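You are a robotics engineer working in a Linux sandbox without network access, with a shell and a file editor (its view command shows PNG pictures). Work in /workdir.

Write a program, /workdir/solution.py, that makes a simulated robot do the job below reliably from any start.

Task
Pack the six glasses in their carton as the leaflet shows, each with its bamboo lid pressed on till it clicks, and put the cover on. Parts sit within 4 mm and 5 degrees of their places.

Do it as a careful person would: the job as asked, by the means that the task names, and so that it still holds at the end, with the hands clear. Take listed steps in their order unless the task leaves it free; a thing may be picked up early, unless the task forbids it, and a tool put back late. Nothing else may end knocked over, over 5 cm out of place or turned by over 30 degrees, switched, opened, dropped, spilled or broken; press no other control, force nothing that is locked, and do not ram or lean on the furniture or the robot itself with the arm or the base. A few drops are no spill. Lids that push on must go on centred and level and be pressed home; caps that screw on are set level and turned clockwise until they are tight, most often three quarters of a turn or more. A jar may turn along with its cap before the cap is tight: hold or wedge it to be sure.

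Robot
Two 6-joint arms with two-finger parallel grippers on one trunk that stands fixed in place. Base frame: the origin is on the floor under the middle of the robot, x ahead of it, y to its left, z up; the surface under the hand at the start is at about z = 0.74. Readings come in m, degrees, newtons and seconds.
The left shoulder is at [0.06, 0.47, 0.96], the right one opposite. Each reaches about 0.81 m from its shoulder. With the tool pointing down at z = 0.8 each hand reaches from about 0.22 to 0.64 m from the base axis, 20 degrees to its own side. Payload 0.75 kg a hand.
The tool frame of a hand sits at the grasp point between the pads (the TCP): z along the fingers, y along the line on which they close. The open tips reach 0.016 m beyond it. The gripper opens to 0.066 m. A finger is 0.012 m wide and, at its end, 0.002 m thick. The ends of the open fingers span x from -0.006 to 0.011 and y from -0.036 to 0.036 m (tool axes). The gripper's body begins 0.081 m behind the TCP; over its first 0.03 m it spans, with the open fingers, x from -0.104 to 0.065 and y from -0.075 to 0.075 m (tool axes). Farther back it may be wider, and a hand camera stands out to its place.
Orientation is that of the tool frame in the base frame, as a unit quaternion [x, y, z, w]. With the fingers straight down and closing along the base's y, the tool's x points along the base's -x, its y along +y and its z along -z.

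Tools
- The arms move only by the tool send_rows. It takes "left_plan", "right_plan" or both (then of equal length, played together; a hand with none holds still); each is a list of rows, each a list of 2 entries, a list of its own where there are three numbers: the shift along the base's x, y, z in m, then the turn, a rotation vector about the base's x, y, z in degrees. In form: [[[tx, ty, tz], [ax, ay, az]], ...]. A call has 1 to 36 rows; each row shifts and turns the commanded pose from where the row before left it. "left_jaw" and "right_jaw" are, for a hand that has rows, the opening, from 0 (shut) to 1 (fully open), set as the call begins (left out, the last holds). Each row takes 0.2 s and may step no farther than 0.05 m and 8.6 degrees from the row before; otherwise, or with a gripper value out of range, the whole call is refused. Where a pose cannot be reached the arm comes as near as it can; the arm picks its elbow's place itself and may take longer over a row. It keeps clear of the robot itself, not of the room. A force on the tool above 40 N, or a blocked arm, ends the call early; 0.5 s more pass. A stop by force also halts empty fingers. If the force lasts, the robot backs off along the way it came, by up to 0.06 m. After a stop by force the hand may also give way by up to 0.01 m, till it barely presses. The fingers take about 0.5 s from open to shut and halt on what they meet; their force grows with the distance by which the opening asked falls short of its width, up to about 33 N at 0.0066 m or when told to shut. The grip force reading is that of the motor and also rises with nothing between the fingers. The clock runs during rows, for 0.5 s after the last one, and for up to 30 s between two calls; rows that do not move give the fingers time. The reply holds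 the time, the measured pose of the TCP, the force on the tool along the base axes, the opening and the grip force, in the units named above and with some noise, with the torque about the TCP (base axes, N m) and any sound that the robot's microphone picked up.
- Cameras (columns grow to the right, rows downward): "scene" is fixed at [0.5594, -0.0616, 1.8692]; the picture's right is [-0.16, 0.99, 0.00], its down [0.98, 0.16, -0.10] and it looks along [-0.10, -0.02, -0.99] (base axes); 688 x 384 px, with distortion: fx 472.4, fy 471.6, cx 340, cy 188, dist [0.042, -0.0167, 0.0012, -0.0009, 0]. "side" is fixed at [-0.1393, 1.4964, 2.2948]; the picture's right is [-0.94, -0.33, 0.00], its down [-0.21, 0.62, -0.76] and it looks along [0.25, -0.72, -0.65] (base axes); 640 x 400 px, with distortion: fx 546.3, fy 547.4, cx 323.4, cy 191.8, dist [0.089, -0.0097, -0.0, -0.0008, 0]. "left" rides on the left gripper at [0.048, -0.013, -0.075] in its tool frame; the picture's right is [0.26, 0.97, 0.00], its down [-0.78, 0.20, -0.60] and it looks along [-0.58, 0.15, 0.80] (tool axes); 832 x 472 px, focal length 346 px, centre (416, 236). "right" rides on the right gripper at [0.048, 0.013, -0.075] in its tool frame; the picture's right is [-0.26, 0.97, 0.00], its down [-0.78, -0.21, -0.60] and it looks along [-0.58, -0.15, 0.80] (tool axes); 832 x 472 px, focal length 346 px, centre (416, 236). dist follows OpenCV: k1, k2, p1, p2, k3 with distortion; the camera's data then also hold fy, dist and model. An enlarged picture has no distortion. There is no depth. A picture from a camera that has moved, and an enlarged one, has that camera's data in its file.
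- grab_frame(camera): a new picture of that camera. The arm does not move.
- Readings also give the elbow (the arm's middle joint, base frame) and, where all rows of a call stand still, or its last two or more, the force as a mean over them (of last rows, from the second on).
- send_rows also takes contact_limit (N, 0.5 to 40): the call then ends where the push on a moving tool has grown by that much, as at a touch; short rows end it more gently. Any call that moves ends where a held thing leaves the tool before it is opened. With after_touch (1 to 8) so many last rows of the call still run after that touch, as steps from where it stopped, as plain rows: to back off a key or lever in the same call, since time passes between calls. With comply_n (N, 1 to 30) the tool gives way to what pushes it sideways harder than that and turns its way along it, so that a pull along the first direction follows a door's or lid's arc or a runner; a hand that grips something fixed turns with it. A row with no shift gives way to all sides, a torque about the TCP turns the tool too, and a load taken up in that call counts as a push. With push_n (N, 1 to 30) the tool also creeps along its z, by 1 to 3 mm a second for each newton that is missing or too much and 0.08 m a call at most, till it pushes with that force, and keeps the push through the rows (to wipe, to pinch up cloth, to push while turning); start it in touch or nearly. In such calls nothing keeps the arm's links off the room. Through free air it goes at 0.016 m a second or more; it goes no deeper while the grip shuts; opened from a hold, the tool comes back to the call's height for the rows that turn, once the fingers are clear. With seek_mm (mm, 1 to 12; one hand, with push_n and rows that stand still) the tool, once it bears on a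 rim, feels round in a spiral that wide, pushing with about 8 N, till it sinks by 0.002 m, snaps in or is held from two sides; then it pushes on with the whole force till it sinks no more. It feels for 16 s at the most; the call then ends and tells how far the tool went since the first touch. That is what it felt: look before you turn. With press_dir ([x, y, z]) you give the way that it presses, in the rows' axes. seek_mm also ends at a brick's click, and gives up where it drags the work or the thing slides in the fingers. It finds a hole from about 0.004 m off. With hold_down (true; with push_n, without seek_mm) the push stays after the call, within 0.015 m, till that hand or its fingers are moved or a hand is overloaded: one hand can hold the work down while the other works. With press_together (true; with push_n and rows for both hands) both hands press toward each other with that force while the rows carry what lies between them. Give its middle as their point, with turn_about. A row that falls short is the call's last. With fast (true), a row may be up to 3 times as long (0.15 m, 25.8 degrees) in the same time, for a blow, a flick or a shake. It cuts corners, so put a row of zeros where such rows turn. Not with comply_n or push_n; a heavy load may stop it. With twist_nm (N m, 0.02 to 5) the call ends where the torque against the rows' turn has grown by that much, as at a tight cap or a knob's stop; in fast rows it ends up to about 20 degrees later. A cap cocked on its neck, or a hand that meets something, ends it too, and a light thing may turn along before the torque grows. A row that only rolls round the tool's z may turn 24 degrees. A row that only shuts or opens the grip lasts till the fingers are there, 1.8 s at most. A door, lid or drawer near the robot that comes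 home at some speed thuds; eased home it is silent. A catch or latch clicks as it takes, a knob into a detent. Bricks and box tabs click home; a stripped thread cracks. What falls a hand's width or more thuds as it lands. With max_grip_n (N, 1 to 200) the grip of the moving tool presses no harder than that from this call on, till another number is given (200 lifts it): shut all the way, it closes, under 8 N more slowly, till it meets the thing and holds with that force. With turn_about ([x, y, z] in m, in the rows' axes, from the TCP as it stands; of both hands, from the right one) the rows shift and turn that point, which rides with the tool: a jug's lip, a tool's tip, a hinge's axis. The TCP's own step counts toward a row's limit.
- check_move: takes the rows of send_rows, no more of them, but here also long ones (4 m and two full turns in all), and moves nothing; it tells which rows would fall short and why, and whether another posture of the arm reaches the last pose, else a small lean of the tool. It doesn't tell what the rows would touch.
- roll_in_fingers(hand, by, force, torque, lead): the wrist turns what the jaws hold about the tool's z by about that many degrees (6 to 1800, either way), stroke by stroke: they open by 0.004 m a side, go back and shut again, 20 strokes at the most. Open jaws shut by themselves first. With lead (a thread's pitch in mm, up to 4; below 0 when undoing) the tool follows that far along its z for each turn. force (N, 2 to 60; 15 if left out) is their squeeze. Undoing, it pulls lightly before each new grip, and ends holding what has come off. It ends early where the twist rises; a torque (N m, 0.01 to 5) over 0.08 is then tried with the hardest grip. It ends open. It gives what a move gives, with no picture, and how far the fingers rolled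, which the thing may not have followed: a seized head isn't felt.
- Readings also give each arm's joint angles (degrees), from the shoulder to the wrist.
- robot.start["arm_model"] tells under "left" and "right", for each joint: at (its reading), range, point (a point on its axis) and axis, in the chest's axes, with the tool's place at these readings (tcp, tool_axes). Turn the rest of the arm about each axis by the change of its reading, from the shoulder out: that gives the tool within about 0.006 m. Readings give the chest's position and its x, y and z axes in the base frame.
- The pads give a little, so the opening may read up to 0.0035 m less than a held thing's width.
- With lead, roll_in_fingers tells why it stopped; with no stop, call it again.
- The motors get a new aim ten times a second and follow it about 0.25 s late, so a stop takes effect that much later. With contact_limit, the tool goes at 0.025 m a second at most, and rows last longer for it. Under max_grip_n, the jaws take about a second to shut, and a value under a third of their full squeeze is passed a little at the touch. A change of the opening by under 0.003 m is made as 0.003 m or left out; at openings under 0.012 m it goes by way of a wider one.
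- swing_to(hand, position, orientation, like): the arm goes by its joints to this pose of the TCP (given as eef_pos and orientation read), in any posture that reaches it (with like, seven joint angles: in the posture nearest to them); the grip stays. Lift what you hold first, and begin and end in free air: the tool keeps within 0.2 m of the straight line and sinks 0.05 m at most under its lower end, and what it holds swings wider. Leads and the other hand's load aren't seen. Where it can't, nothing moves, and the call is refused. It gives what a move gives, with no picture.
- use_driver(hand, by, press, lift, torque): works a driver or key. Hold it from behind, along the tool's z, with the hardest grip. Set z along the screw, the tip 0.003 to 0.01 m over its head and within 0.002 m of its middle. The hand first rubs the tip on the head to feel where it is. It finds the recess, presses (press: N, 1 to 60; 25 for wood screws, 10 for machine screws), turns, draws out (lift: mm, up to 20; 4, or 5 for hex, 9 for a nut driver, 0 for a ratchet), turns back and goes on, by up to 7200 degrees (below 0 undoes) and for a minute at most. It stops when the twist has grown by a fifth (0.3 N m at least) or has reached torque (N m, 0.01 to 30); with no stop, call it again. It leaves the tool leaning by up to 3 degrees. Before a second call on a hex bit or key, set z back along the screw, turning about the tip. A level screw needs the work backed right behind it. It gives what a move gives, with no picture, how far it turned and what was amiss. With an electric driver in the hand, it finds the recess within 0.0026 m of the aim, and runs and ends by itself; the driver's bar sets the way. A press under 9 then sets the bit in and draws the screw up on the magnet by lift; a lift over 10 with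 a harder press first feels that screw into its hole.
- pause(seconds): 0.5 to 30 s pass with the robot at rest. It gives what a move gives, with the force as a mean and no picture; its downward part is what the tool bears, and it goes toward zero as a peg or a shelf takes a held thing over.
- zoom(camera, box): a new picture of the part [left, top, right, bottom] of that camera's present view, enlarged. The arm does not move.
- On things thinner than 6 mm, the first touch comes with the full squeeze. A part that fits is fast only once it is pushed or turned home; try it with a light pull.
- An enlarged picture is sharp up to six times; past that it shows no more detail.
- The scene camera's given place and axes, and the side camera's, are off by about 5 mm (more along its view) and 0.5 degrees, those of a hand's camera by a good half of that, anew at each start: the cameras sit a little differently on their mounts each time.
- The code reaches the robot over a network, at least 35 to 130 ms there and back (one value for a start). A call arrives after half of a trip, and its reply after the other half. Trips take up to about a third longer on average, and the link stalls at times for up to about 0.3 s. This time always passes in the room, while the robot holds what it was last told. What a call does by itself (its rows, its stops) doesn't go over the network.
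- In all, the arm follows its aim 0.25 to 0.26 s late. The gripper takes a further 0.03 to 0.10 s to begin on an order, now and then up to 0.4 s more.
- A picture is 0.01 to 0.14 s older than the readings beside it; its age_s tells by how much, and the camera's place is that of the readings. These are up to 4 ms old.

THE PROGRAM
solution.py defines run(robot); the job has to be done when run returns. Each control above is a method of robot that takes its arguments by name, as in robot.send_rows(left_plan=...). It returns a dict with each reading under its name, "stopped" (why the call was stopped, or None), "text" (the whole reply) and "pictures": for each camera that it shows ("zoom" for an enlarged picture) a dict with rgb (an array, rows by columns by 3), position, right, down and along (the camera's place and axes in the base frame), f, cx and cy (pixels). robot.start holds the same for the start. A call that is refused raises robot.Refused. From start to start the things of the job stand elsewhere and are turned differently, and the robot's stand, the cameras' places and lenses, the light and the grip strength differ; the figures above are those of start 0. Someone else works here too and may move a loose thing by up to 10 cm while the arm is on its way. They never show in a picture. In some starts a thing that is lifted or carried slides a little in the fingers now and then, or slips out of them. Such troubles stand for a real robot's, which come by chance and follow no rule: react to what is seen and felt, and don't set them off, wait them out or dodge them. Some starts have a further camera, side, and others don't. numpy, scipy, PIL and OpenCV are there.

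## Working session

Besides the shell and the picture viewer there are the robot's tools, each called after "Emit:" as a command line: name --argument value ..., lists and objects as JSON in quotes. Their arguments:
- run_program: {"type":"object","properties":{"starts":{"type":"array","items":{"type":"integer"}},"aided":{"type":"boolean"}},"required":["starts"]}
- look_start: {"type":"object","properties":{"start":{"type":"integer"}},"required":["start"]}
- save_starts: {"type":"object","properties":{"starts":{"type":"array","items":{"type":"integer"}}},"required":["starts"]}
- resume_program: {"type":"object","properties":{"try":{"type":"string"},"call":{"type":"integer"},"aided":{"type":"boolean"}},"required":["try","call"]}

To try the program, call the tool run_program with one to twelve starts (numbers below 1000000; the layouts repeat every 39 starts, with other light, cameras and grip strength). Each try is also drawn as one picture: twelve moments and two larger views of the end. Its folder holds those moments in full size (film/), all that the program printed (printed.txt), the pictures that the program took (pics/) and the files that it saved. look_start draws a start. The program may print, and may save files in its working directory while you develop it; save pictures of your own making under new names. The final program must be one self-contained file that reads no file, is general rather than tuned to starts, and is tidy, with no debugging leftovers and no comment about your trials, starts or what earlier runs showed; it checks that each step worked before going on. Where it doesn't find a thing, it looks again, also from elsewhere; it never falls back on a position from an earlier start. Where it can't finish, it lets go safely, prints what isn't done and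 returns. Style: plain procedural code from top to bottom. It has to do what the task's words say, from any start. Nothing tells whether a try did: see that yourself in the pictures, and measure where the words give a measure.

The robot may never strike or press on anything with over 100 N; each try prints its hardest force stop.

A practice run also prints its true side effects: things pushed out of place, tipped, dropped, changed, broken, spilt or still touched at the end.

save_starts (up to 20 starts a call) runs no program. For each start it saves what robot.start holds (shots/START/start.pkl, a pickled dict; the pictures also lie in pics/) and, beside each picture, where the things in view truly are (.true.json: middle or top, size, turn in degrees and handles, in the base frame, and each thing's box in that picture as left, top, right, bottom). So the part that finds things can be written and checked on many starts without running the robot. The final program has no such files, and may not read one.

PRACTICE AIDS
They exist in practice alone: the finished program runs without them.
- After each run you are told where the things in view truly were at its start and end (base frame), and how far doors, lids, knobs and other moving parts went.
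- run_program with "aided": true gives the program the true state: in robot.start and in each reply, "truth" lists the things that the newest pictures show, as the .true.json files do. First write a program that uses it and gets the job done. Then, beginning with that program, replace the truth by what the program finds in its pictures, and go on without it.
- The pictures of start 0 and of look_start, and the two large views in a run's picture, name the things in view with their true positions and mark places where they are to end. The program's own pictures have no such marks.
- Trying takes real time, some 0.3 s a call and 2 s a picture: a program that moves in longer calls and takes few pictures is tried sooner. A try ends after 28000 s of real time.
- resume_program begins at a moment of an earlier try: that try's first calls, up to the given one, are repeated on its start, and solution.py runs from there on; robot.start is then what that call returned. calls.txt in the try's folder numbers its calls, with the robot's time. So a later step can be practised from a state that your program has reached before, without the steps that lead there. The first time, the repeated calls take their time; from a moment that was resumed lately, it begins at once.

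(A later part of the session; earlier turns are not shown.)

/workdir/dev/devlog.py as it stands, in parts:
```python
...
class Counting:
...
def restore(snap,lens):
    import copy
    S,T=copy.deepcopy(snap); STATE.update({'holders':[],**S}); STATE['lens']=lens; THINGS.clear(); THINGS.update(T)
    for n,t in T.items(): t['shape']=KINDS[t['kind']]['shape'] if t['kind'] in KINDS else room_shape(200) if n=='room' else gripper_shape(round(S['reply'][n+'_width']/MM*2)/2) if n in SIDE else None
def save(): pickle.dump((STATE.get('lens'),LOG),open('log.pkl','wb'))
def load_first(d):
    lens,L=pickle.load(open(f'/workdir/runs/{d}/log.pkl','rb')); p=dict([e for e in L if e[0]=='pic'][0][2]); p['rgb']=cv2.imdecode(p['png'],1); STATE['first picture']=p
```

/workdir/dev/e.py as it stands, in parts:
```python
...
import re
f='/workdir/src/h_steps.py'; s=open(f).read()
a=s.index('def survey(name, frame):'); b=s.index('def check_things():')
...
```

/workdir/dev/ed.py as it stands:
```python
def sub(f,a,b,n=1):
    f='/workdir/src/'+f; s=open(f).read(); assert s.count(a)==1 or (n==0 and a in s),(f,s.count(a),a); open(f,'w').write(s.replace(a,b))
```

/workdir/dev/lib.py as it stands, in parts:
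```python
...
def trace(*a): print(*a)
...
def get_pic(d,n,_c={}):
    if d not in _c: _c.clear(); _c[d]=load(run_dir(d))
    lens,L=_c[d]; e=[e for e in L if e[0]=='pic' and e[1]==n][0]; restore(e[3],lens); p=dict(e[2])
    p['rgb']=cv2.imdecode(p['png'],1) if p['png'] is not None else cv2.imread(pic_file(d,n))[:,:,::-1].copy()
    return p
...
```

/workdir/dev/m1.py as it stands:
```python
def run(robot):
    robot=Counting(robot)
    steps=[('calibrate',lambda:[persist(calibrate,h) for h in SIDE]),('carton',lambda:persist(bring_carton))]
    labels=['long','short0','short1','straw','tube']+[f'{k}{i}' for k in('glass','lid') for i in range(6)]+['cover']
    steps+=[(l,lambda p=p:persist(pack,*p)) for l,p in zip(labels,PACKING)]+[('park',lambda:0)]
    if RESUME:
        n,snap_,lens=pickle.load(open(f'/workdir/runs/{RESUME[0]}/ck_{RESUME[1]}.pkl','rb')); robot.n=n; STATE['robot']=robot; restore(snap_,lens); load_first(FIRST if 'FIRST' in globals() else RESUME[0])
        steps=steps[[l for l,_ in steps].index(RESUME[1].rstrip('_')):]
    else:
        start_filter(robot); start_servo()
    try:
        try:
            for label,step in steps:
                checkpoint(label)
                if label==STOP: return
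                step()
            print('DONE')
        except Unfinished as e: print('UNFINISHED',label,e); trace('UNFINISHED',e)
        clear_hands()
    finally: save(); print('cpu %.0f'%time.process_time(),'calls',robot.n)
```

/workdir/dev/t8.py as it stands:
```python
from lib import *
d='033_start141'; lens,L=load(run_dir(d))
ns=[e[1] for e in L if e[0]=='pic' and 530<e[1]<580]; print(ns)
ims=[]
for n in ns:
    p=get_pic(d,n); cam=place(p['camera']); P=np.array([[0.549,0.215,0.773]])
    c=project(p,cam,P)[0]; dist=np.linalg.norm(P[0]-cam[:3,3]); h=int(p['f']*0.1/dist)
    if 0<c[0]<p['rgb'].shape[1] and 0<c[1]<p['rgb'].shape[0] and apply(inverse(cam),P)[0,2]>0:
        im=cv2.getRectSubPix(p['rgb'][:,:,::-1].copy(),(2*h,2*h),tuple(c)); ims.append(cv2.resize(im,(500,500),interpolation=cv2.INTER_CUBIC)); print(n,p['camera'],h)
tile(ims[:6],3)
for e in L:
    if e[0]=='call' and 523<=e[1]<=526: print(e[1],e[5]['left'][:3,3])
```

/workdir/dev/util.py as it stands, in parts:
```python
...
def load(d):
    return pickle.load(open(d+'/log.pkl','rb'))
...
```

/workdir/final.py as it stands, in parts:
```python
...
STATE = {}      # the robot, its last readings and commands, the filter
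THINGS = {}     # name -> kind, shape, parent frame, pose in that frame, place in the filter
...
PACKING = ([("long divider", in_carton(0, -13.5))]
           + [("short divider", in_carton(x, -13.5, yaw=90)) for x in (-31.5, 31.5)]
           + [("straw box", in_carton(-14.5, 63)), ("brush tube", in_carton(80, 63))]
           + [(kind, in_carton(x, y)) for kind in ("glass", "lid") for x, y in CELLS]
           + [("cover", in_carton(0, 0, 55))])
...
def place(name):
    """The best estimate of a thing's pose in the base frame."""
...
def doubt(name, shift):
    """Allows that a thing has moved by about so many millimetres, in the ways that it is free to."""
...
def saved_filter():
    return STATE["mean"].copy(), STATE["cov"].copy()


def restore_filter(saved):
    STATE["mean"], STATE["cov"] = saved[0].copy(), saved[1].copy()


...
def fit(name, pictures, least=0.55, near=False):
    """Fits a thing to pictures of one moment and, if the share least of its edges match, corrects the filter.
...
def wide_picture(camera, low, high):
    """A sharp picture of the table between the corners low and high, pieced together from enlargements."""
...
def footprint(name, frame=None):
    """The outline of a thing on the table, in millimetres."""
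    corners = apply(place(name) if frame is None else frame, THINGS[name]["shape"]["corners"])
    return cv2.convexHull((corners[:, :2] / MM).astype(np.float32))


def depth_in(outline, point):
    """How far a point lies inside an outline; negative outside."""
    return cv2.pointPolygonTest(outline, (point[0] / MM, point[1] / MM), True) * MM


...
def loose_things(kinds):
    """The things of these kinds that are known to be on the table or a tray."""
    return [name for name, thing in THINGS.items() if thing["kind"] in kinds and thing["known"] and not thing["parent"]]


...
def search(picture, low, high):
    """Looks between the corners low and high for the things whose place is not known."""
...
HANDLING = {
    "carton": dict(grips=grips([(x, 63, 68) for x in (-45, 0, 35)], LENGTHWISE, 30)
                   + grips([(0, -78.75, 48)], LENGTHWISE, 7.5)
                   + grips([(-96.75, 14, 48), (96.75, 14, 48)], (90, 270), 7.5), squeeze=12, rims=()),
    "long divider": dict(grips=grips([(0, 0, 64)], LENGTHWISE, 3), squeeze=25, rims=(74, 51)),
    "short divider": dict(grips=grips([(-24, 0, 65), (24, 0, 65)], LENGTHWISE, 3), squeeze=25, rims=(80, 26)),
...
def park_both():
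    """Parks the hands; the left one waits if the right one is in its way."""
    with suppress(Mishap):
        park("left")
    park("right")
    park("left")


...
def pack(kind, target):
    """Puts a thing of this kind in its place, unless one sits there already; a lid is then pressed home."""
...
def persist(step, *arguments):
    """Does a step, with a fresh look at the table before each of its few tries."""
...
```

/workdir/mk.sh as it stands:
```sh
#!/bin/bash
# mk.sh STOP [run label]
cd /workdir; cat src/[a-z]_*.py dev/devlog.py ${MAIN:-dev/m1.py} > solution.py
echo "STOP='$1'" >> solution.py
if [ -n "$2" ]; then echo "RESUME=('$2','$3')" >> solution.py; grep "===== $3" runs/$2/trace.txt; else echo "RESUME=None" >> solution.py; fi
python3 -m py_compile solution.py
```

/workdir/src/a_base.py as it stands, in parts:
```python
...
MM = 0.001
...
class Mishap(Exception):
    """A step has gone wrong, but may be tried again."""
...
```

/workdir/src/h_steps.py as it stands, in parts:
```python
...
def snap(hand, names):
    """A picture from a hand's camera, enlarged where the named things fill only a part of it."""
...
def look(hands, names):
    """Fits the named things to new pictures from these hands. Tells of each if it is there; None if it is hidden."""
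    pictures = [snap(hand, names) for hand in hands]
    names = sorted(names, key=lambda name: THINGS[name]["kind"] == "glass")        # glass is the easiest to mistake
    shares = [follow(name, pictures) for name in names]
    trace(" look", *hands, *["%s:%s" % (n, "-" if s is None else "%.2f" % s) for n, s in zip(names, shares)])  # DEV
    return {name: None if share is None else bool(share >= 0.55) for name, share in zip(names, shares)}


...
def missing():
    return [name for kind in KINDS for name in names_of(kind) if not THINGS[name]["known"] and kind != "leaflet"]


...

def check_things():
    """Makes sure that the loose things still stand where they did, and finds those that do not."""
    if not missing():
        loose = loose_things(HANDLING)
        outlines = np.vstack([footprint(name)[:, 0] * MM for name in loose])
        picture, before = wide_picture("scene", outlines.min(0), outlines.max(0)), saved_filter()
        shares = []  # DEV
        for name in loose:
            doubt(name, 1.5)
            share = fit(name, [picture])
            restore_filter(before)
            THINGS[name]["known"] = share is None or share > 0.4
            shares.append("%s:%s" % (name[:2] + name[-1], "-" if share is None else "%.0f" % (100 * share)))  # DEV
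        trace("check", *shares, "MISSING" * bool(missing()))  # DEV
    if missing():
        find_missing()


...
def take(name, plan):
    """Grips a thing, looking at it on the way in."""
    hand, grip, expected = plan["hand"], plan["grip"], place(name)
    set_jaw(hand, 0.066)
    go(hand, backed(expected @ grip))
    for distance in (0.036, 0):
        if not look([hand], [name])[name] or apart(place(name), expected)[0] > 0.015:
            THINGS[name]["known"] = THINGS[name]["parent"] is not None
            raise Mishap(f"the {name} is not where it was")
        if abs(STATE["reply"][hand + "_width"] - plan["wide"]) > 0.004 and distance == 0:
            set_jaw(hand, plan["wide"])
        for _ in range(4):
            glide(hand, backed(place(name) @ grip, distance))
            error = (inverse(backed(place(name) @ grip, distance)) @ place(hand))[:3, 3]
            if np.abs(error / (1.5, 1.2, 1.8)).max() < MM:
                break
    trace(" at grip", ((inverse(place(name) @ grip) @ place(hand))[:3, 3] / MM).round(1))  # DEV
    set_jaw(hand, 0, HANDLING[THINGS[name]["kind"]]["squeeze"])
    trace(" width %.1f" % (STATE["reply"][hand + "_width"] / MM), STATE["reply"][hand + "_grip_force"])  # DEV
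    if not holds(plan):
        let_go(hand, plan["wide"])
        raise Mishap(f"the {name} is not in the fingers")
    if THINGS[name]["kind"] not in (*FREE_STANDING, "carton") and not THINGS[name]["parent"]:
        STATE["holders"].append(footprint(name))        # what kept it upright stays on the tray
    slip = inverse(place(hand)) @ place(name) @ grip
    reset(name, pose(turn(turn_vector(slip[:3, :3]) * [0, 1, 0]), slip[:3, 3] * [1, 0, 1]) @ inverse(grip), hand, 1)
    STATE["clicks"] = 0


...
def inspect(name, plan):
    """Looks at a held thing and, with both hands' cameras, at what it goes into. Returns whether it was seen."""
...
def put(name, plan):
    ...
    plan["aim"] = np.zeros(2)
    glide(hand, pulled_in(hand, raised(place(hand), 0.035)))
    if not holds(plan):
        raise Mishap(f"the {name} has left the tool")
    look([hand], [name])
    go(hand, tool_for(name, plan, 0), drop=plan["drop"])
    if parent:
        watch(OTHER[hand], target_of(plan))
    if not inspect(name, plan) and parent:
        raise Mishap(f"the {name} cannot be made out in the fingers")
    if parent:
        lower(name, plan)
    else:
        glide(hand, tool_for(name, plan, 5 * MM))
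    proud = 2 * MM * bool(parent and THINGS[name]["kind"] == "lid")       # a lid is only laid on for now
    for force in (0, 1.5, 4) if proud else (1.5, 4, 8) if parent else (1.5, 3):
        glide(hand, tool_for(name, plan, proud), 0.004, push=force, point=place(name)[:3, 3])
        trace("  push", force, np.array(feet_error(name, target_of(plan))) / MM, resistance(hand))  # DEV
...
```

View /workdir/v/a.png

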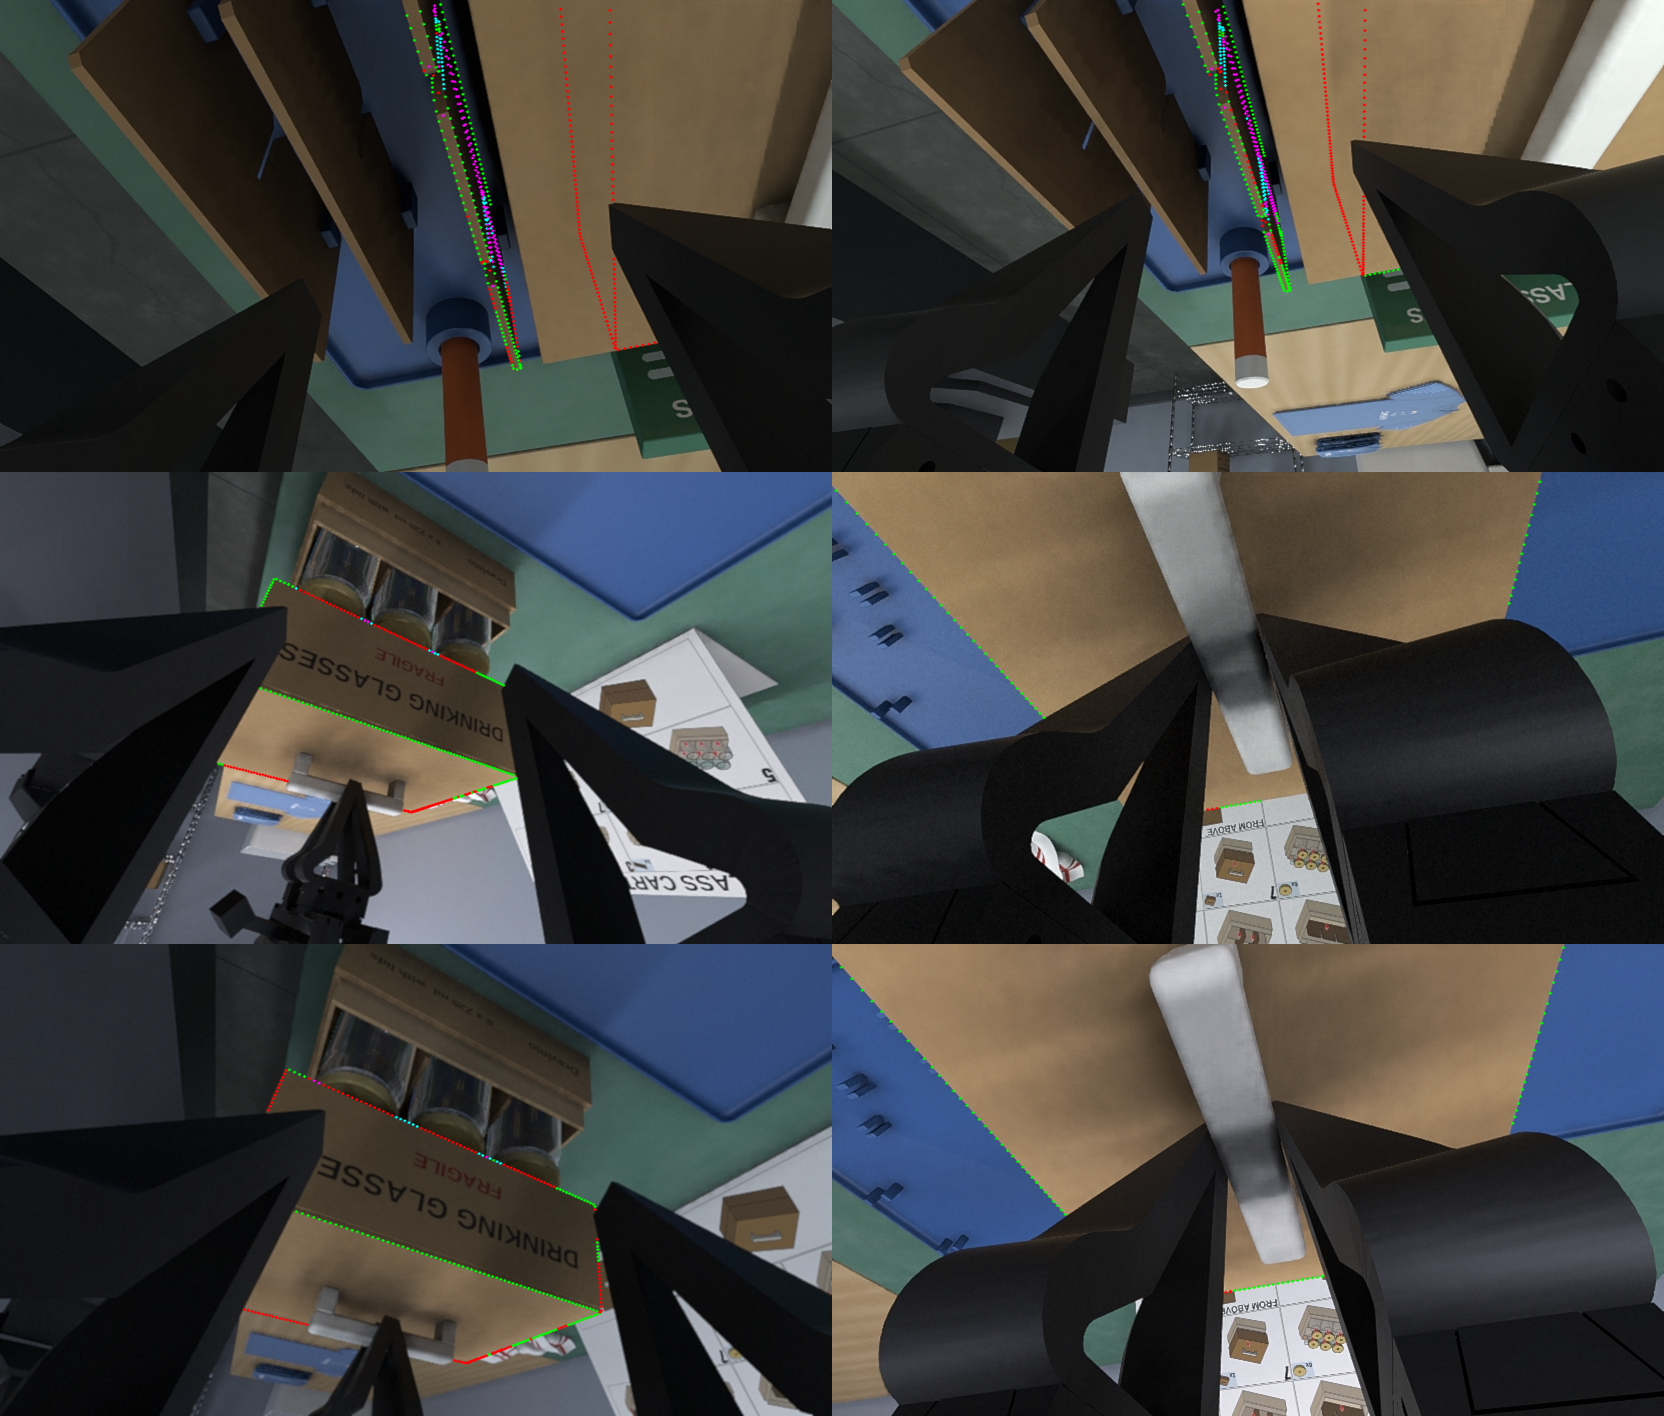

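```bash
cd /workdir/dev; cat > t7.py <<'EOF'
from lib import *
import re
rows=[]
for d in sorted(glob.glob('/workdir/runs/051_start*'))[int(sys.argv[1])::2]:
    R=os.path.basename(d); T=[l for l in open(d+'/trace.txt')]
    armed=False
    for l in T:
        w=l.split()
        if len(w)>2 and w[2]=='plan': armed=True
        elif armed and len(w)>2 and w[2]=='look':
            armed=False; n=int(w[0]); name=re.search(r'look \w+ (.*):',l).group(1)
            try: p=get_pic(R,n)
            except Exception as e: print('nopic',R,n); continue
            if name not in THINGS: continue
            for o in loose_things(HANDLING):
                if o==name: continue
                dist=-depth_in(footprint(o),place(name)[:2,3])
                if dist<0.14:
                    b=saved_filter(); doubt(o,1.5); s=fit(o,[p]); restore_filter(b)
                    if s is not None:
                        rows.append((THINGS[o]['kind'],s))
                        if s<0.45: print(R,n,name,'|',o,'%.2f'%s,'n',STATE['last fit'][0],'dist %.3f'%dist)
for k in set(r[0] for r in rows):
    s=np.array([r[1] for r in rows if r[0]==k]); print(k,len(s),np.percentile(s,[0,2,10,50]).round(2))
EOF
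(python3 t7.py 0 > /tmp/a0.txt 2>&1 &  python3 t7.py 1 > /tmp/a1.txt 2>&1; wait); cat /tmp/a0.txt /tmp/a1.txt
```

```text
cover 30 [0.82 0.83 0.93 1.  ]
lid 77 [0.71 0.72 0.77 0.89]
carton 9 [0.79 0.79 0.81 0.99]
glass 39 [0.62 0.63 0.72 0.82]
long divider 1 [0.88 0.88 0.88 0.88]
brush tube 16 [0.5  0.5  0.51 0.57]
short divider 19 [0.83 0.83 0.86 0.91]
051_start1033 171 short divider 2 | brush tube 0.41 n 49 dist 0.129
051_start1035 83 long divider | cover 0.06 n 123 dist 0.042
glass 29 [0.61 0.62 0.68 0.81]
cover 30 [0.06 0.57 0.96 1.  ]
carton 17 [0.86 0.87 0.92 1.  ]
lid 75 [0.68 0.75 0.8  0.89]
brush tube 18 [0.41 0.44 0.51 0.57]
long divider 1 [0.88 0.88 0.88 0.88]
short divider 21 [0.73 0.78 0.86 0.89]
```

```bash
cd /workdir/dev; sed -e 's/armed=True/armed=2/' -e 's/armed=False; n=int(w\[0\]);/armed-=1; n=int(w[0]);/' -e 's/if name not in THINGS: continue/if name not in THINGS or armed: continue/' t7.py > t8.py; (python3 t8.py 0 > /tmp/a0.txt 2>&1 &  python3 t8.py 1 > /tmp/a1.txt 2>&1; wait); cat /tmp/a0.txt /tmp/a1.txt
```

```text
long divider 1 [0.92 0.92 0.92 0.92]
glass 39 [0.5  0.56 0.63 0.77]
lid 78 [0.61 0.69 0.78 0.87]
short divider 19 [0.79 0.8  0.83 0.9 ]
carton 11 [0.82 0.83 0.85 1.  ]
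cover 30 [0.83 0.84 0.94 1.  ]
brush tube 16 [0.5  0.51 0.55 0.63]
051_start1035 86 long divider | cover 0.06 n 125 dist 0.042
brush tube 18 [0.55 0.56 0.59 0.65]
long divider 1 [0.93 0.93 0.93 0.93]
glass 27 [0.46 0.52 0.66 0.79]
carton 17 [0.78 0.8  0.88 0.98]
cover 29 [0.06 0.56 0.96 1.  ]
short divider 21 [0.85 0.85 0.87 0.91]
lid 76 [0.66 0.7  0.77 0.86]
```

```bash
cd /workdir; python3 - <<'EOF'
import sys; sys.path.insert(0,'dev')
from ed import sub
sub('h_steps.py','''def check_things():
    """Makes sure that the loose things still stand where they did, and finds those that do not."""
    if not missing():
        loose = loose_things(HANDLING)
        outlines = np.vstack([footprint(name)[:, 0] * MM for name in loose])
        picture, before = wide_picture("scene", outlines.min(0), outlines.max(0)), saved_filter()
        shares = []  # DEV
        for name in loose:
            doubt(name, 1.5)
            share = fit(name, [picture])
            restore_filter(before)
            THINGS[name]["known"] = share is None or share > 0.4
            shares.append("%s:%s" % (name[:2] + name[-1], "-" if share is None else "%.0f" % (100 * share)))  # DEV
        trace("check", *shares, "MISSING" * bool(missing()))  # DEV
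    if missing():
''','''def astray(names, picture):
    """Those of the things that should show in a picture, but are not where they stood."""
    before, result = saved_filter(), []
    shares = []  # DEV
    for name in names:
        doubt(name, 1.5)
        share = fit(name, [picture])
        restore_filter(before)
        if share is not None and share < 0.4:
            result.append(name)
        shares.append("%s:%s" % (name[:2] + name[-1], "-" if share is None else "%.0f" % (100 * share)))  # DEV
    if result or picture["camera"] == "scene camera": trace("check", *shares, "MISSING" * bool(result))  # DEV
    return result


def check_things():
    """Makes sure that the loose things still stand where they did, and finds those that do not."""
    if not missing():
        loose = loose_things(HANDLING)
        outlines = np.vstack([footprint(name)[:, 0] * MM for name in loose])
        for name in astray(loose, wide_picture("scene", outlines.min(0), outlines.max(0))):
            THINGS[name]["known"] = False
    if missing():
''')
sub('h_steps.py','''    pictures = [snap(hand, names) for hand in hands]
''','''    pictures = STATE["pictures"] = [snap(hand, names) for hand in hands]
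''')
sub('h_steps.py','''    """Grips a thing, looking at it on the way in."""
    hand, grip, expected = plan["hand"], plan["grip"], place(name)
''','''    """Grips a thing, looking at it and at its neighbours on the way in."""
    hand, grip, expected = plan["hand"], plan["grip"], place(name)
    neighbours = [other for other in loose_things(HANDLING)
                  if other != name and depth_in(footprint(other), expected[:2, 3]) > -0.14]
''')
sub('h_steps.py','''            raise Mishap(f"the {name} is not where it was")
        if abs(''','''            raise Mishap(f"the {name} is not where it was")
        if STATE["failures"] < 2 and astray(neighbours, STATE["pictures"][0]):
            raise Mishap(f"something beside the {name} has been moved")
        if abs(''')
sub('h_steps.py','''    if not inspect(name, plan) and parent:
        raise''','''    if not inspect(name, plan) and parent and not look([hand], [name])[name]:
        raise''')
EOF
cat dev/devlog.py; cat src/a_base.py src/c_filter.py src/f_motion.py
```

```text
import pickle, time, os
cv2.setNumThreads(1)
np.set_printoptions(precision=2,suppress=True,linewidth=200)
LOG=[]; TRACE=open('trace.txt','w')
class Counting:
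    def __init__(s,robot,n=0): s.robot=robot; s.n=n; s.start=robot.start; s.Refused=robot.Refused
    def __getattr__(s,k):
        def f(**a):
            r=getattr(s.robot,k)(**a); s.n+=1
            if r.get('heard'): trace('SOUND',k,r['heard'])
            return r
        return f
def trace(*a):
    print('%4d %5.0f'%(STATE['robot'].n,STATE['reply']['time']),*a,file=TRACE,flush=True)
def note(what,*a):
    if what=='call':
        LOG.append(('call',STATE['robot'].n,a[0],{k:v for k,v in a[1].items() if 'plan' not in k},{k:v for k,v in a[2].items() if k not in('pictures','truth')},{h:place(h) for h in SIDE},dict(STATE.get('command',{}))))
        keys=STATE.setdefault('keys',set(a[2])|{'pictures'})
        extra=None
        snd=[l for l in a[2]['text'].splitlines() if any(w in l.lower() for w in('sound','click','thud','heard','microph'))]
        if extra: trace('SOUND',extra)
    elif what=='move': LOG.append(('move',STATE['robot'].n)+a)
    elif what=='picture':
        p={k:v for k,v in a[0].items() if k not in('log','rgb')}
        p['png']=cv2.imencode('.png',a[0]['rgb'],[cv2.IMWRITE_PNG_COMPRESSION,1])[1] if 'position' not in p else None
        LOG.append(('pic',STATE['robot'].n,p,snapshot()))
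def snapshot():
    S={k:(v.copy() if hasattr(v,'copy') else v) for k,v in STATE.items() if k not in('robot','lens','reply','first picture')}
    S['reply']={k:v for k,v in STATE['reply'].items() if k not in('pictures','text','arm_model')}
    import copy
    return copy.deepcopy((S,{n:{k:v for k,v in t.items() if k!='shape'} for n,t in THINGS.items()}))
def checkpoint(label):
    pickle.dump((STATE['robot'].n,snapshot(),STATE['lens']),open(f'ck_{label}.pkl','wb')); trace('=====',label)
def restore(snap,lens):
    import copy
    S,T=copy.deepcopy(snap); STATE.update({'holders':[],**S}); STATE['lens']=lens; THINGS.clear(); THINGS.update(T)
    for n,t in T.items(): t['shape']=KINDS[t['kind']]['shape'] if t['kind'] in KINDS else room_shape(200) if n=='room' else gripper_shape(round(S['reply'][n+'_width']/MM*2)/2) if n in SIDE else None
def save(): pickle.dump((STATE.get('lens'),LOG),open('log.pkl','wb'))
def load_first(d):
    lens,L=pickle.load(open(f'/workdir/runs/{d}/log.pkl','rb')); p=dict([e for e in L if e[0]=='pic'][0][2]); p['rgb']=cv2.imdecode(p['png'],1); STATE['first picture']=p
"""Packs the dividers, straws, brush and six lidded glasses into the carton and puts the cover on.

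Every thing has an edge model. Each picture is fitted to these models, and one Kalman filter keeps the
poses of the things together with the errors of the cameras and of the arms' joint readings.
Lengths are in metres and angles in degrees, but for the models' measures, which are in millimetres.
"""
from contextlib import suppress
from functools import lru_cache
from itertools import product

import cv2
import numpy as np
from scipy.linalg import block_diag
from scipy.spatial import ConvexHull
from scipy.spatial.transform import Rotation

TABLE_Z = 0.740
TRAY_Z = 0.745
SIDE = {"left": 1, "right": -1}
OTHER = {"left": "right", "right": "left"}
MM = 0.001

STATE = {}      # the robot, its last readings and commands, the filter
THINGS = {}     # name -> kind, shape, parent frame, pose in that frame, place in the filter


class Unfinished(Exception):
    """The job cannot be carried on."""


class Mishap(Exception):
    """A step has gone wrong, but may be tried again."""


# ---------------------------------------------------------------- poses

def turn(vector):
    """Rotation matrix of a rotation vector in radians."""
    return cv2.Rodrigues(np.asarray(vector, float))[0]


def turn_vector(matrix):
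    return Rotation.from_matrix(matrix).as_rotvec()


def about_y(angle):
    return turn([0, np.radians(angle), 0])


def about_z(angle):
    return turn([0, 0, np.radians(angle)])


def pose(rotation=np.eye(3), position=(0, 0, 0)):
    result = np.eye(4)
    result[:3, :3] = rotation
    result[:3, 3] = position
    return result


def inverse(frame):
    return pose(frame[:3, :3].T, -frame[:3, :3].T @ frame[:3, 3])


def apply(frame, points):
    return np.asarray(points) @ frame[:3, :3].T + frame[:3, 3]


def raised(frame, height):
    return pose(frame[:3, :3], frame[:3, 3] + [0, 0, height])


def heading(vector):
    return np.degrees(np.arctan2(vector[1], vector[0]))


def lean(frame):
    """Angle between a frame's z axis and the vertical."""
    return np.degrees(np.arccos(np.clip(frame[2, 2], -1, 1)))


def apart(a, b):
    """Distance and angle between two poses."""
    return (np.linalg.norm(a[:3, 3] - b[:3, 3]),
            np.degrees(np.linalg.norm(turn_vector(a[:3, :3].T @ b[:3, :3]))))


def tool_pose(position, yaw=0.0, tilt=0.0):
    """Fingers down, then tilted toward the heading yaw; they close across that heading."""
    return pose(about_z(yaw) @ about_y(-tilt) @ np.diag([-1.0, 1.0, -1.0]), position)


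# ---------------------------------------------------------------- arm kinematics

UPPER_ARM = np.array([0.06, 0.0, 0.3])
FOREARM = 0.3
HAND = 0.2
PAD = np.array([3, 0, 9.5]) * MM        # the middle of the pads in the tool frame
STIFFNESS = np.array([1.2, 3.6, 4.6, 1.25, 2.3, 0.2])      # of the joints, in N m per degree


def shoulder(hand):
    return np.array([0.06, 0.47 * SIDE[hand], 0.96])


def chain(hand, joints):
    """Tool pose, and a point and the direction of each of the six axes."""
    sign = -SIDE[hand]
    waist = about_z(sign * joints[0])
    upper = waist @ about_y(joints[1])
    fore = upper @ about_y(joints[2])
    rolled = fore @ about_z(sign * joints[3])
    bent = rolled @ about_y(joints[4])
    start = shoulder(hand)
    elbow = start + upper @ UPPER_ARM
    wrist = elbow + FOREARM * fore[:, 2]
    tool = pose(bent @ about_z(sign * joints[5]), wrist + HAND * bent[:, 2])
    axes = [sign * waist[:, 2], waist[:, 1], upper[:, 1], sign * fore[:, 2], rolled[:, 1], sign * bent[:, 2]]
    return tool, np.array([start, start, elbow, wrist, wrist, wrist]), np.array(axes)


def joints_for(hand, tool):
    """Joint angles with the elbow up; out of reach, the arm is stretched toward the pose."""
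    sign = -SIDE[hand]
    wrist = tool[:3, 3] - HAND * tool[:3, 2] - shoulder(hand)
    upper, slant = np.linalg.norm(UPPER_ARM), np.arctan2(UPPER_ARM[0], UPPER_ARM[2])
    bend = np.arccos(np.clip((wrist @ wrist - upper ** 2 - FOREARM ** 2) / (2 * upper * FOREARM), -1, 1))
    lift = (np.arctan2(np.hypot(wrist[0], wrist[1]), wrist[2])
            - np.arctan2(FOREARM * np.sin(bend), upper + FOREARM * np.cos(bend)))
    rest = (about_z(heading(wrist)) @ about_y(np.degrees(lift + bend))).T @ tool[:3, :3]
    return np.degrees([sign * np.arctan2(wrist[1], wrist[0]), lift - slant, bend + slant,
                       sign * np.arctan2(rest[1, 2], rest[0, 2]), np.arccos(np.clip(rest[2, 2], -1, 1)),
                       sign * np.arctan2(rest[2, 1], -rest[2, 0])])


# ---------------------------------------------------------------- the filter

def spread(shift, angle):
    """Six standard deviations from millimetres and degrees, each one number or three."""
    return np.r_[np.broadcast_to(shift, 3) * MM, np.radians(np.broadcast_to(angle, 3))]


def new_slot(sigma):
    """Adds six errors to the filter and returns their place in it."""
    size = len(STATE["mean"])
    STATE["mean"] = np.r_[STATE["mean"], np.zeros(6)]
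    STATE["cov"] = np.pad(STATE["cov"], (0, 6))
    slot = slice(size, size + 6)
    STATE["cov"][slot, slot] = np.diag(sigma ** 2)
    return slot


def forget(slot, sigma, keep=0.0):
    """Lets errors fade to the share keep, and makes up for the rest with fresh doubt."""
    STATE["mean"][slot] *= keep
    STATE["cov"][slot, :] *= keep
    STATE["cov"][:, slot] *= keep
    STATE["cov"][slot, slot] += (1 - keep ** 2) * np.diag(sigma ** 2)


def add_thing(name, kind, base, sigma, parent=None):
    slot = THINGS[name]["slot"] if name in THINGS else new_slot(sigma)
    forget(slot, sigma)
    THINGS[name] = dict(kind=kind, shape=KINDS[kind]["shape"] if kind in KINDS else None,
                        parent=parent, base=base, slot=slot, known=True)


def offset(slot):
    error = STATE["mean"][slot]
    return pose(turn(error[3:]), error[:3])


def true_joints(hand):
    return STATE["joints"][hand] + np.degrees(STATE["mean"][STATE["joint slot"][hand]])


def place(name):
    """The best estimate of a thing's pose in the base frame."""
    thing = THINGS[name]
    if name in SIDE:
        return chain(name, true_joints(name))[0] @ offset(thing["slot"])
    local = thing["base"] @ offset(thing["slot"])
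    return place(thing["parent"]) @ local if thing["parent"] else local


def frame_twists(frame, point):
    """How a point shifts and turns, in base axes, with small errors in the axes of a frame."""
    axes = frame[:3, :3]
    return np.block([[axes, np.cross(axes.T, point - frame[:3, 3]).T], [np.zeros((3, 3)), axes]])


def twists(name, point):
    """How a point that rides with a thing shifts and turns with each error in the filter."""
    if name is None:
        return np.zeros((6, len(STATE["mean"])))
    result = twists(THINGS[name]["parent"], point)
    result[:, THINGS[name]["slot"]] = frame_twists(place(name), point)
    if name in SIDE:
        _, pivots, axes = chain(name, true_joints(name))
        result[:, STATE["joint slot"][name]] = np.c_[np.cross(axes, point - pivots), axes].T
    return result


def doubt(name, shift):
    """Allows that a thing has moved by about so many millimetres, in the ways that it is free to."""
    thing = THINGS[name]
    spin = 0.7 if name in SIDE or KINDS[thing["kind"]]["period"] else 0.001
    if name in SIDE:
        ways = np.diag(spread(1, 0.3))
    elif thing["parent"] in SIDE:
        origin, rock = thing["base"][:3, 3], 0.2 + 10 * STATE["reply"][thing["parent"] + "_width"]
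        ways = (frame_twists(thing["base"], origin).T @ frame_twists(pose(position=PAD), origin)
                * spread((1, 0.15, 1), (rock, 0.7, 0.12)))
    elif thing["kind"] == "fallen glass":       # one end may lie on something
        ways = np.diag(spread((1, 1, 0.25), (0.001, 0.4, spin)))
    elif thing["kind"] == "glass" or thing["parent"] is None and thing["base"][2, 3] < TRAY_Z + MM:
        ways = np.diag(spread((1, 1, 0.01), (0.005, 0.005, spin)))
    else:
        ways = np.diag(spread(1, (0.7, 0.7, spin)))
    STATE["cov"][thing["slot"], thing["slot"]] += shift ** 2 * ways @ ways.T


def reset(name, frame, parent, shift, kind=None):
    """Drops what was known of a thing: it is at this pose in the frame of parent, give or take the shift."""
    add_thing(name, kind or THINGS[name]["kind"], frame, spread(0.15, (0.1, 0.1, 0.1)), parent)
    doubt(name, shift)


def take_readings(reply):
    """Notes where the arms are read to be. What the joint offsets leave unexplained fades as they move."""
    STATE["reply"] = reply
    for hand in SIDE:
        read = pose(Rotation.from_quat(reply[hand + "_orientation"]).as_matrix(), reply[hand + "_eef_pos"])
        joints = joints_for(hand, read)
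        travel = np.abs(joints - STATE["joints"].get(hand, joints)).max()
        forget(THINGS[hand]["slot"], spread(0.4, 0.15), np.exp(-travel / 20))
        slot = STATE["joint slot"][hand]
        STATE["cov"][slot, slot] += np.eye(6) * np.radians(0.004) ** 2 * travel
        STATE["read"][hand], STATE["joints"][hand] = read, joints
        THINGS[hand]["shape"] = gripper_shape(round(reply[hand + "_width"] / MM * 2) / 2)


def camera_pose(picture):
    axes = np.array([picture["right"], picture["down"], picture["along"]]).T
    return pose(Rotation.from_matrix(axes).as_matrix(), picture["position"])


def start_filter(robot):
    STATE.clear()
    THINGS.clear()
    STATE.update(robot=robot, mean=np.zeros(0), cov=np.zeros((0, 0)), joints={}, read={}, lens={}, holders=[],
                 random=np.random.default_rng(0))
    STATE["jitter"] = new_slot(spread(1, 1))
    STATE["joint slot"] = {hand: new_slot(np.radians([0.7, 0.8, 0.8, 2.2, 1.5, 2.2])) for hand in SIDE}
    for hand in SIDE:
        add_thing(hand, "hand", None, spread(0.4, 0.15))
    take_readings(robot.start)
    add_thing("room", "room", np.eye(4), spread(0.01, 0.001))
    THINGS["room"]["shape"] = room_shape(200)
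    for kind in KINDS:
        for name in names_of(kind):
            add_thing(name, kind, np.eye(4), spread(1, 1))
            THINGS[name]["known"] = False
    for camera, picture in robot.start["pictures"].items():
        STATE["lens"][camera] = picture
        if camera in SIDE:
            mount = inverse(STATE["read"][camera]) @ camera_pose(picture)
            add_thing(camera + " camera", "camera", mount, spread((2.2, 2.2, 4), 0.22), camera)
        else:
            add_thing(camera + " camera", "camera", camera_pose(picture), spread((5, 5, 10), 0.5))


def saved_filter():
    return STATE["mean"].copy(), STATE["cov"].copy()


def restore_filter(saved):
    STATE["mean"], STATE["cov"] = saved[0].copy(), saved[1].copy()


# ---------------------------------------------------------------- moving the arms

def call(control, **arguments):
    """Uses one of the robot's controls, and notes what was heard and where the arms have got to."""
    try:
        reply = getattr(STATE["robot"], control)(**arguments)
    except STATE["robot"].Refused as refusal:
        STATE["command"] = dict.fromkeys(SIDE)
        raise Mishap(str(refusal))
    STATE["clicks"] += any(sound in str(reply.get("heard")) for sound in ("snap", "click"))
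    if control in ("send_rows", "swing_to"):
        take_readings(reply)
        note("call", control, arguments, reply)  # DEV
    return reply


def start_servo():
    """Per joint: how far the command has to lead for the arm's weight, and by how much more to beat friction."""
    STATE.update(command=dict.fromkeys(SIDE), clicks=0, failures=0)
    STATE["lead"] = {hand: np.array([[0, -1.1, -0.3, 0, 0, 0], [0.12, 0.85, 0.28, 0.13, 0.18, 0.2]]).T for hand in SIDE}
    STATE["lead cov"] = {hand: np.tile(np.diag([0.3, 0.08]) ** 2, (6, 1, 1)) for hand in SIDE}


def read_joints_for(hand, tool):
    """What the joints will read when the tool truly is at this pose."""
    return (joints_for(hand, tool @ inverse(offset(THINGS[hand]["slot"])))
            - np.degrees(STATE["mean"][STATE["joint slot"][hand]]))


def anchor(hand):
    """Rows count from the last commanded pose, so this sets that pose to where the arm is."""
    tool = pulled_in(hand, chain(hand, STATE["joints"][hand] + STATE["lead"][hand][:, 0])[0])
    call("swing_to", hand=hand, position=tool[:3, 3].tolist(), like=np.insert(joints_for(hand, tool), 2, 0).tolist(),
         orientation=Rotation.from_matrix(tool[:3, :3]).as_quat().tolist())
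    STATE["command"][hand] = tool


def play(hand, commands):
    """Commands one set of joint angles after the other."""
    if STATE["command"][hand] is None:
        anchor(hand)
    rows, last = [], STATE["command"][hand]
    for joints in commands:
        goal = chain(hand, joints)[0]
        distance, angle = apart(last, goal)
        count = int(max(distance / 0.048, angle / 8.4)) + 1
        rows += count * [[((goal[:3, 3] - last[:3, 3]) / count).tolist(),
                          (np.degrees(turn_vector(goal[:3, :3] @ last[:3, :3].T)) / count).tolist()]]
        last = goal
    STATE["command"][hand] = last
    for first in range(0, len(rows), 36):
        stopped = call("send_rows", **{hand + "_plan": rows[first:first + 36]})["stopped"]
        if stopped:
            STATE["command"] = dict.fromkeys(SIDE)
            trace("STOPPED", hand, stopped)  # DEV
            raise Mishap(stopped)


def learn_lead(hand, direction, shortfall):
    scatter = (0.07, 0.13, 0.25, 0.11, 0.22, 0.13)
    for joint in np.flatnonzero(np.abs(direction) > 0.9):
        cov, row = STATE["lead cov"][hand][joint], np.array([1, direction[joint]])
        gain = cov @ row / (row @ cov @ row + scatter[joint] ** 2)
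        STATE["lead"][hand][joint] += gain * np.clip(shortfall[joint], -1, 1)
        cov += np.diag([0.02, 0.01]) ** 2 - np.outer(gain, row @ cov)
    STATE["lead"][hand][:, 1] = np.maximum(STATE["lead"][hand][:, 1], 0.03)


def resistance(hand):
    """The upward force on a hand, as the motors feel it."""
    return STATE["reply"][hand + "_contact_force"][2]


def move(hand, poses, push=0.0, point=None):
    """Goes through the poses, leading each joint by its friction, and ends with the joints at rest.

    Where nothing holds the hand up, what is left of the way corrects the leads.
    With push, the command runs on by as much as it takes to press straight down at the point with that force.
    """
    path = np.array([STATE["joints"][hand]] + [read_joints_for(hand, tool) for tool in poses])
    if push:
        _, pivots, axes = chain(hand, true_joints(hand))
        torque = np.cross(axes, point - pivots) @ [0, 0, -push]
        path = np.vstack([path, path[-1] + np.outer(eased(2 + int(push / 4)), torque / STIFFNESS)])
    directions = np.tanh(np.diff(path, axis=0) / 0.025)
    weight, friction = STATE["lead"][hand].T
    commands = list(path[1:] + weight + friction * directions)
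    commands = [path[0] + weight + friction * directions[0]] * (len(poses) > 1) + commands
    STATE["lead cov"][hand][:, 0, 0] += (np.array([0.1, 1, 0.6, 0.2, 0.3, 0.1]) * apart(place(hand), poses[-1])[0]) ** 2
    play(hand, commands + [commands[-1]] * 2 + [path[-1] + weight])
    note("move", hand, path[0], path[-1], directions[-1], STATE["lead"][hand].copy(), STATE["joints"][hand], push,  # DEV
         held_by(hand), STATE["reply"][hand + "_contact_force"])  # DEV
    if apart(place(hand), poses[-1])[0] > 0.03 or apart(place(hand), poses[-1])[1] > 10:
        STATE["command"][hand] = None
        raise Mishap(f"the {hand} hand has not got to where it was sent")
    if not push and resistance(hand) < 1.8:
        learn_lead(hand, directions[-1], path[-1] - STATE["joints"][hand])


def eased(count):
    steps = np.arange(1, count + 1) / count
    return 0.5 * steps + 0.25 * (1 - np.cos(np.pi * steps))


def line(start, goal, step=0.012):
    """Poses on the straight way from start to goal, about a step apart."""
    distance, angle = apart(start, goal)
    spin = turn_vector(goal[:3, :3] @ start[:3, :3].T)
    return [pose(turn(share * spin) @ start[:3, :3], start[:3, 3] + share * (goal[:3, 3] - start[:3, 3]))
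            for share in eased(int(max(distance / step, angle / (250 * step))) + 1)]


def arc(hand, start, goal, step=0.028):
    """Poses from start to goal, swinging round the shoulder and turning the way that the wrist can."""
    ends = []
    for tool in (start, goal):
        arm, yaw = tool[:3, 3] - shoulder(hand), heading(tool[:3, 1]) - 90
        ends.append(np.r_[heading(arm), np.hypot(arm[0], arm[1]), arm[2], (yaw - heading(arm) + 180) % 360 - 180,
                          turn_vector(about_z(-yaw) @ tool[:3, :3] @ tool_pose((0, 0, 0))[:3, :3].T)])
    change = ends[1] - ends[0]
    length = max(apart(start, goal)[0] / step, (abs(change[0] + change[3]) + 57 * abs(change[5])) / (200 * step))
    return [pose(about_z(c[0] + c[3]) @ turn(c[4:]) @ tool_pose((0, 0, 0))[:3, :3],
                 shoulder(hand) + about_z(c[0]) @ [c[1], 0, c[2]])
            for c in ends[0] + np.outer(eased(int(length) + 1), change)]


def glide(hand, goal, step=0.008, **options):
    move(hand, line(place(hand), goal, step), **options)


def set_jaw(hand, opening, force=200):
    """Opens or shuts the fingers and returns the width at which they end."""
    if STATE["command"][hand] is None:
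        anchor(hand)
    jaw = float(np.clip(opening / 0.066, 0, 1))
    call("send_rows", **{hand + "_plan": [[[0, 0, 0], [0, 0, 0]]], hand + "_jaw": jaw}, max_grip_n=force)
    return STATE["reply"][hand + "_width"]
```

```bash
cd /workdir; sed -i "s/not in('robot','lens','reply','first picture')/not in('robot','lens','reply','first picture','pictures')/" dev/devlog.py; sed -n '1,/^def run/p' dev/m6.py; echo ------; sed -n '1,/^def run/p' dev/m7.py; for r in 036 037 038 039 040 041 042 043 044; do for d in runs/${r}_*; do echo $d $(head -1 $d/trace.txt) $(tail -1 $d/printed.txt) $(grep -c "survey\|found" $d/trace.txt); done; done; ./mk.sh short0
```

```text
def run(robot):
    d=[d for d in CASES if abs(pickle.load(open(f'/workdir/runs/{d}/ck_dropped.pkl','rb'))[1][0]['reply']['time']-robot.start['time'])<0.5][0]
    n,snap_,lens=pickle.load(open(f'/workdir/runs/{d}/ck_dropped.pkl','rb')); robot=Counting(robot,n); STATE['robot']=robot; restore(snap_,lens); load_first(d)
    try:
        for k in range(6):
            STATE['failures']=0
            try: find_missing() if k==0 else park_both()
            except Mishap as e: trace('MISHAP',e)
            for name in loose_things(['fallen glass']):
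                try: set_aside(name); print('stood',name)
                except Mishap as e: trace('MISHAP',e); print('MISHAP',e)
            if k>=1 or not loose_things(['fallen glass']): break
        park_both()
    finally: save()
CASES=['035_start1','035_start4','035_start16','035_start21','035_start33']
------
def drop(name,rng,height=0.03):
    kind=THINGS[name]['kind']
    spots=free_spots(name,pose())
    plan=plan_move(name,[o for s in spots[:4] for o in alike(kind,s)[::3]])
    if plan is None: return False
    hand=plan['hand']; park(OTHER[hand]); take(name,plan)
    glide(hand,pulled_in(hand,raised(place(hand),0.035)))
    points=np.vstack([THINGS[hand]['shape']['points'],apply(local_pose(name),THINGS[name]['shape']['points'])]); scene=obstacles({name,hand})
    for _ in range(300):
        sp=spots[rng.integers(len(spots))][:3,3]
        tool=tool_pose(sp+[0,0,0.07+0.0004*_],rng.uniform(-180,180),plan['tilt']+rng.choice([-1,1])*rng.uniform(48,60))
        tool=pose(position=np.r_[sp[:2]-apply(tool@local_pose(name),(0,0,0.056))[:2],0])@tool
        if ease(hand,tool)>8 and ease(hand,backed(tool))>3 and clearance(apply(tool,points),scene)>0.012 and lowest_way(hand,place(hand),tool,points,scene): break
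    else: raise Mishap('no drop pose')
    go(hand,tool); trace('DROP',name,place(name)[:3,3],'axis',heading(place(name)[:3,2]),lean(place(name)))
    THINGS[name].update(parent=None,known=False)
    set_jaw(hand,0.066); glide(hand,backed(place(hand),0.05))
    go(hand,tool_pose([0.22,0.72*SIDE[hand],1.08]),rise=0.08)
    return True
def run(robot):
runs/036_start141 543 736 ===== glass3 cpu 37 calls 741 0
runs/037_start141 543 736 ===== glass3 cpu 19 calls 733 1
runs/038_start4 84 209 glass 0.46 MISHAP the glass 6 cannot be moved 3
runs/039_start16 97 214 glass 0.63 0.61 0.59 0.56 MISHAP the glass 4 cannot be moved 3
runs/040_start21 97 207 glass 0.76 0.73 0.68 0.59 0.57 MISHAP the glass 1 cannot be moved 3
runs/041_start133 529 655 plan glass 4 left tilt 0.0 score 1.82 yaw -150 to -105 UNFINISHED cannot find: glass 5 25
runs/042_start134 553 773 plan glass 3 left tilt 20.0 score 1.66 yaw -30 to 60 DONE 2
runs/043_start136 502 649 plan glass 1 left tilt 50.0 score -0.30 yaw -30 to -75 DONE 1
runs/044_start143 526 755 plan glass 4 left tilt 20.0 score 1.64 yaw -15 to 30 DONE 2
```

Emit:
run_program --starts '[1035]'

```text
start 1035: the program ran to its end; ended at 182 s after 115 calls; force stops 0; side effects: none; picture: runs/052_start1035/film.png
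truly, at the start (base frame, m): six-cell carton middle [0.407, 0.027, 0.779], turned 0.0 degrees; small can glass middle [0.461, 0.383, 0.801], turned 90.0 degrees; small can glass middle [0.462, 0.288, 0.801], turned 130.0 degrees; small can glass middle [0.463, 0.193, 0.801], turned 170.0 degrees; small can glass middle [0.547, 0.384, 0.801], turned -150.0 degrees; small can glass middle [0.695, 0.289, 0.796], turned 2.0 degrees; small can glass middle [0.549, 0.194, 0.801], turned -70.0 degrees; long divider middle [0.387, -0.304, 0.785], turned -89.0 degrees; short divider middle [0.349, -0.305, 0.785], turned -89.0 degrees; short divider middle [0.311, -0.305, 0.785], turned -89.0 degrees; straw box middle [0.514, -0.449, 0.795], turned 1.0 degrees; brush tube middle [0.354, -0.445, 0.801], turned 91.0 degrees; carton cover middle [0.512, -0.297, 0.796], turned -89.0 degrees; small bamboo lid middle [0.375, 0.383, 0.753], turned 90.0 degrees; small bamboo lid middle [0.376, 0.288, 0.753], turned 145.0 degrees; small bamboo lid middle [0.377, 0.193, 0.753], turned -160.0 degrees
truly, at the end (base frame, m): six-cell carton middle [0.347, 0.011, 0.779], turned -179.0 degrees; small can glass middle [0.461, 0.383, 0.801], turned 90.0 degrees; small can glass middle [0.462, 0.288, 0.801], turned 130.0 degrees; small can glass middle [0.463, 0.193, 0.801], turned 170.0 degrees; small can glass middle [0.547, 0.384, 0.801], turned -150.0 degrees; small can glass middle [0.695, 0.289, 0.796], turned 2.0 degrees; small can glass middle [0.549, 0.194, 0.801], turned -70.0 degrees; long divider middle [0.346, 0.024, 0.784], turned 1.0 degrees; short divider middle [0.349, -0.305, 0.785], turned -89.0 degrees; short divider middle [0.311, -0.305, 0.785], turned -89.0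 degrees; straw box middle [0.514, -0.449, 0.795], turned 1.0 degrees; brush tube middle [0.354, -0.445, 0.801], turned 91.0 degrees; carton cover middle [0.512, -0.297, 0.796], turned -89.0 degrees; small bamboo lid middle [0.375, 0.383, 0.753], turned 90.0 degrees; small bamboo lid middle [0.376, 0.288, 0.753], turned 145.0 degrees; small bamboo lid middle [0.377, 0.193, 0.753], turned -160.0 degrees
cpu 17 calls 115
```

```bash
cd /workdir; cat > dev/m10.py <<'EOF'
def run(robot):
    lens,L=pickle.load(open('/workdir/runs/051_start1035/log.pkl','rb')); e=[e for e in L if e[0]=='pic' and e[1]==83][0]
    robot=Counting(robot,83); restore(e[3],lens); STATE['robot']=robot; load_first('051_start1035')
    try:
        try: pack(*PACKING[0])
        except Mishap as m: print('mishap',m); trace('MISHAP',m); park_both()
        for p in PACKING[:5]: persist(pack,*p)
        print('DONE')
    finally: save()
EOF
MAIN=dev/m10.py ./mk.sh none
```

```text
(no output)
```

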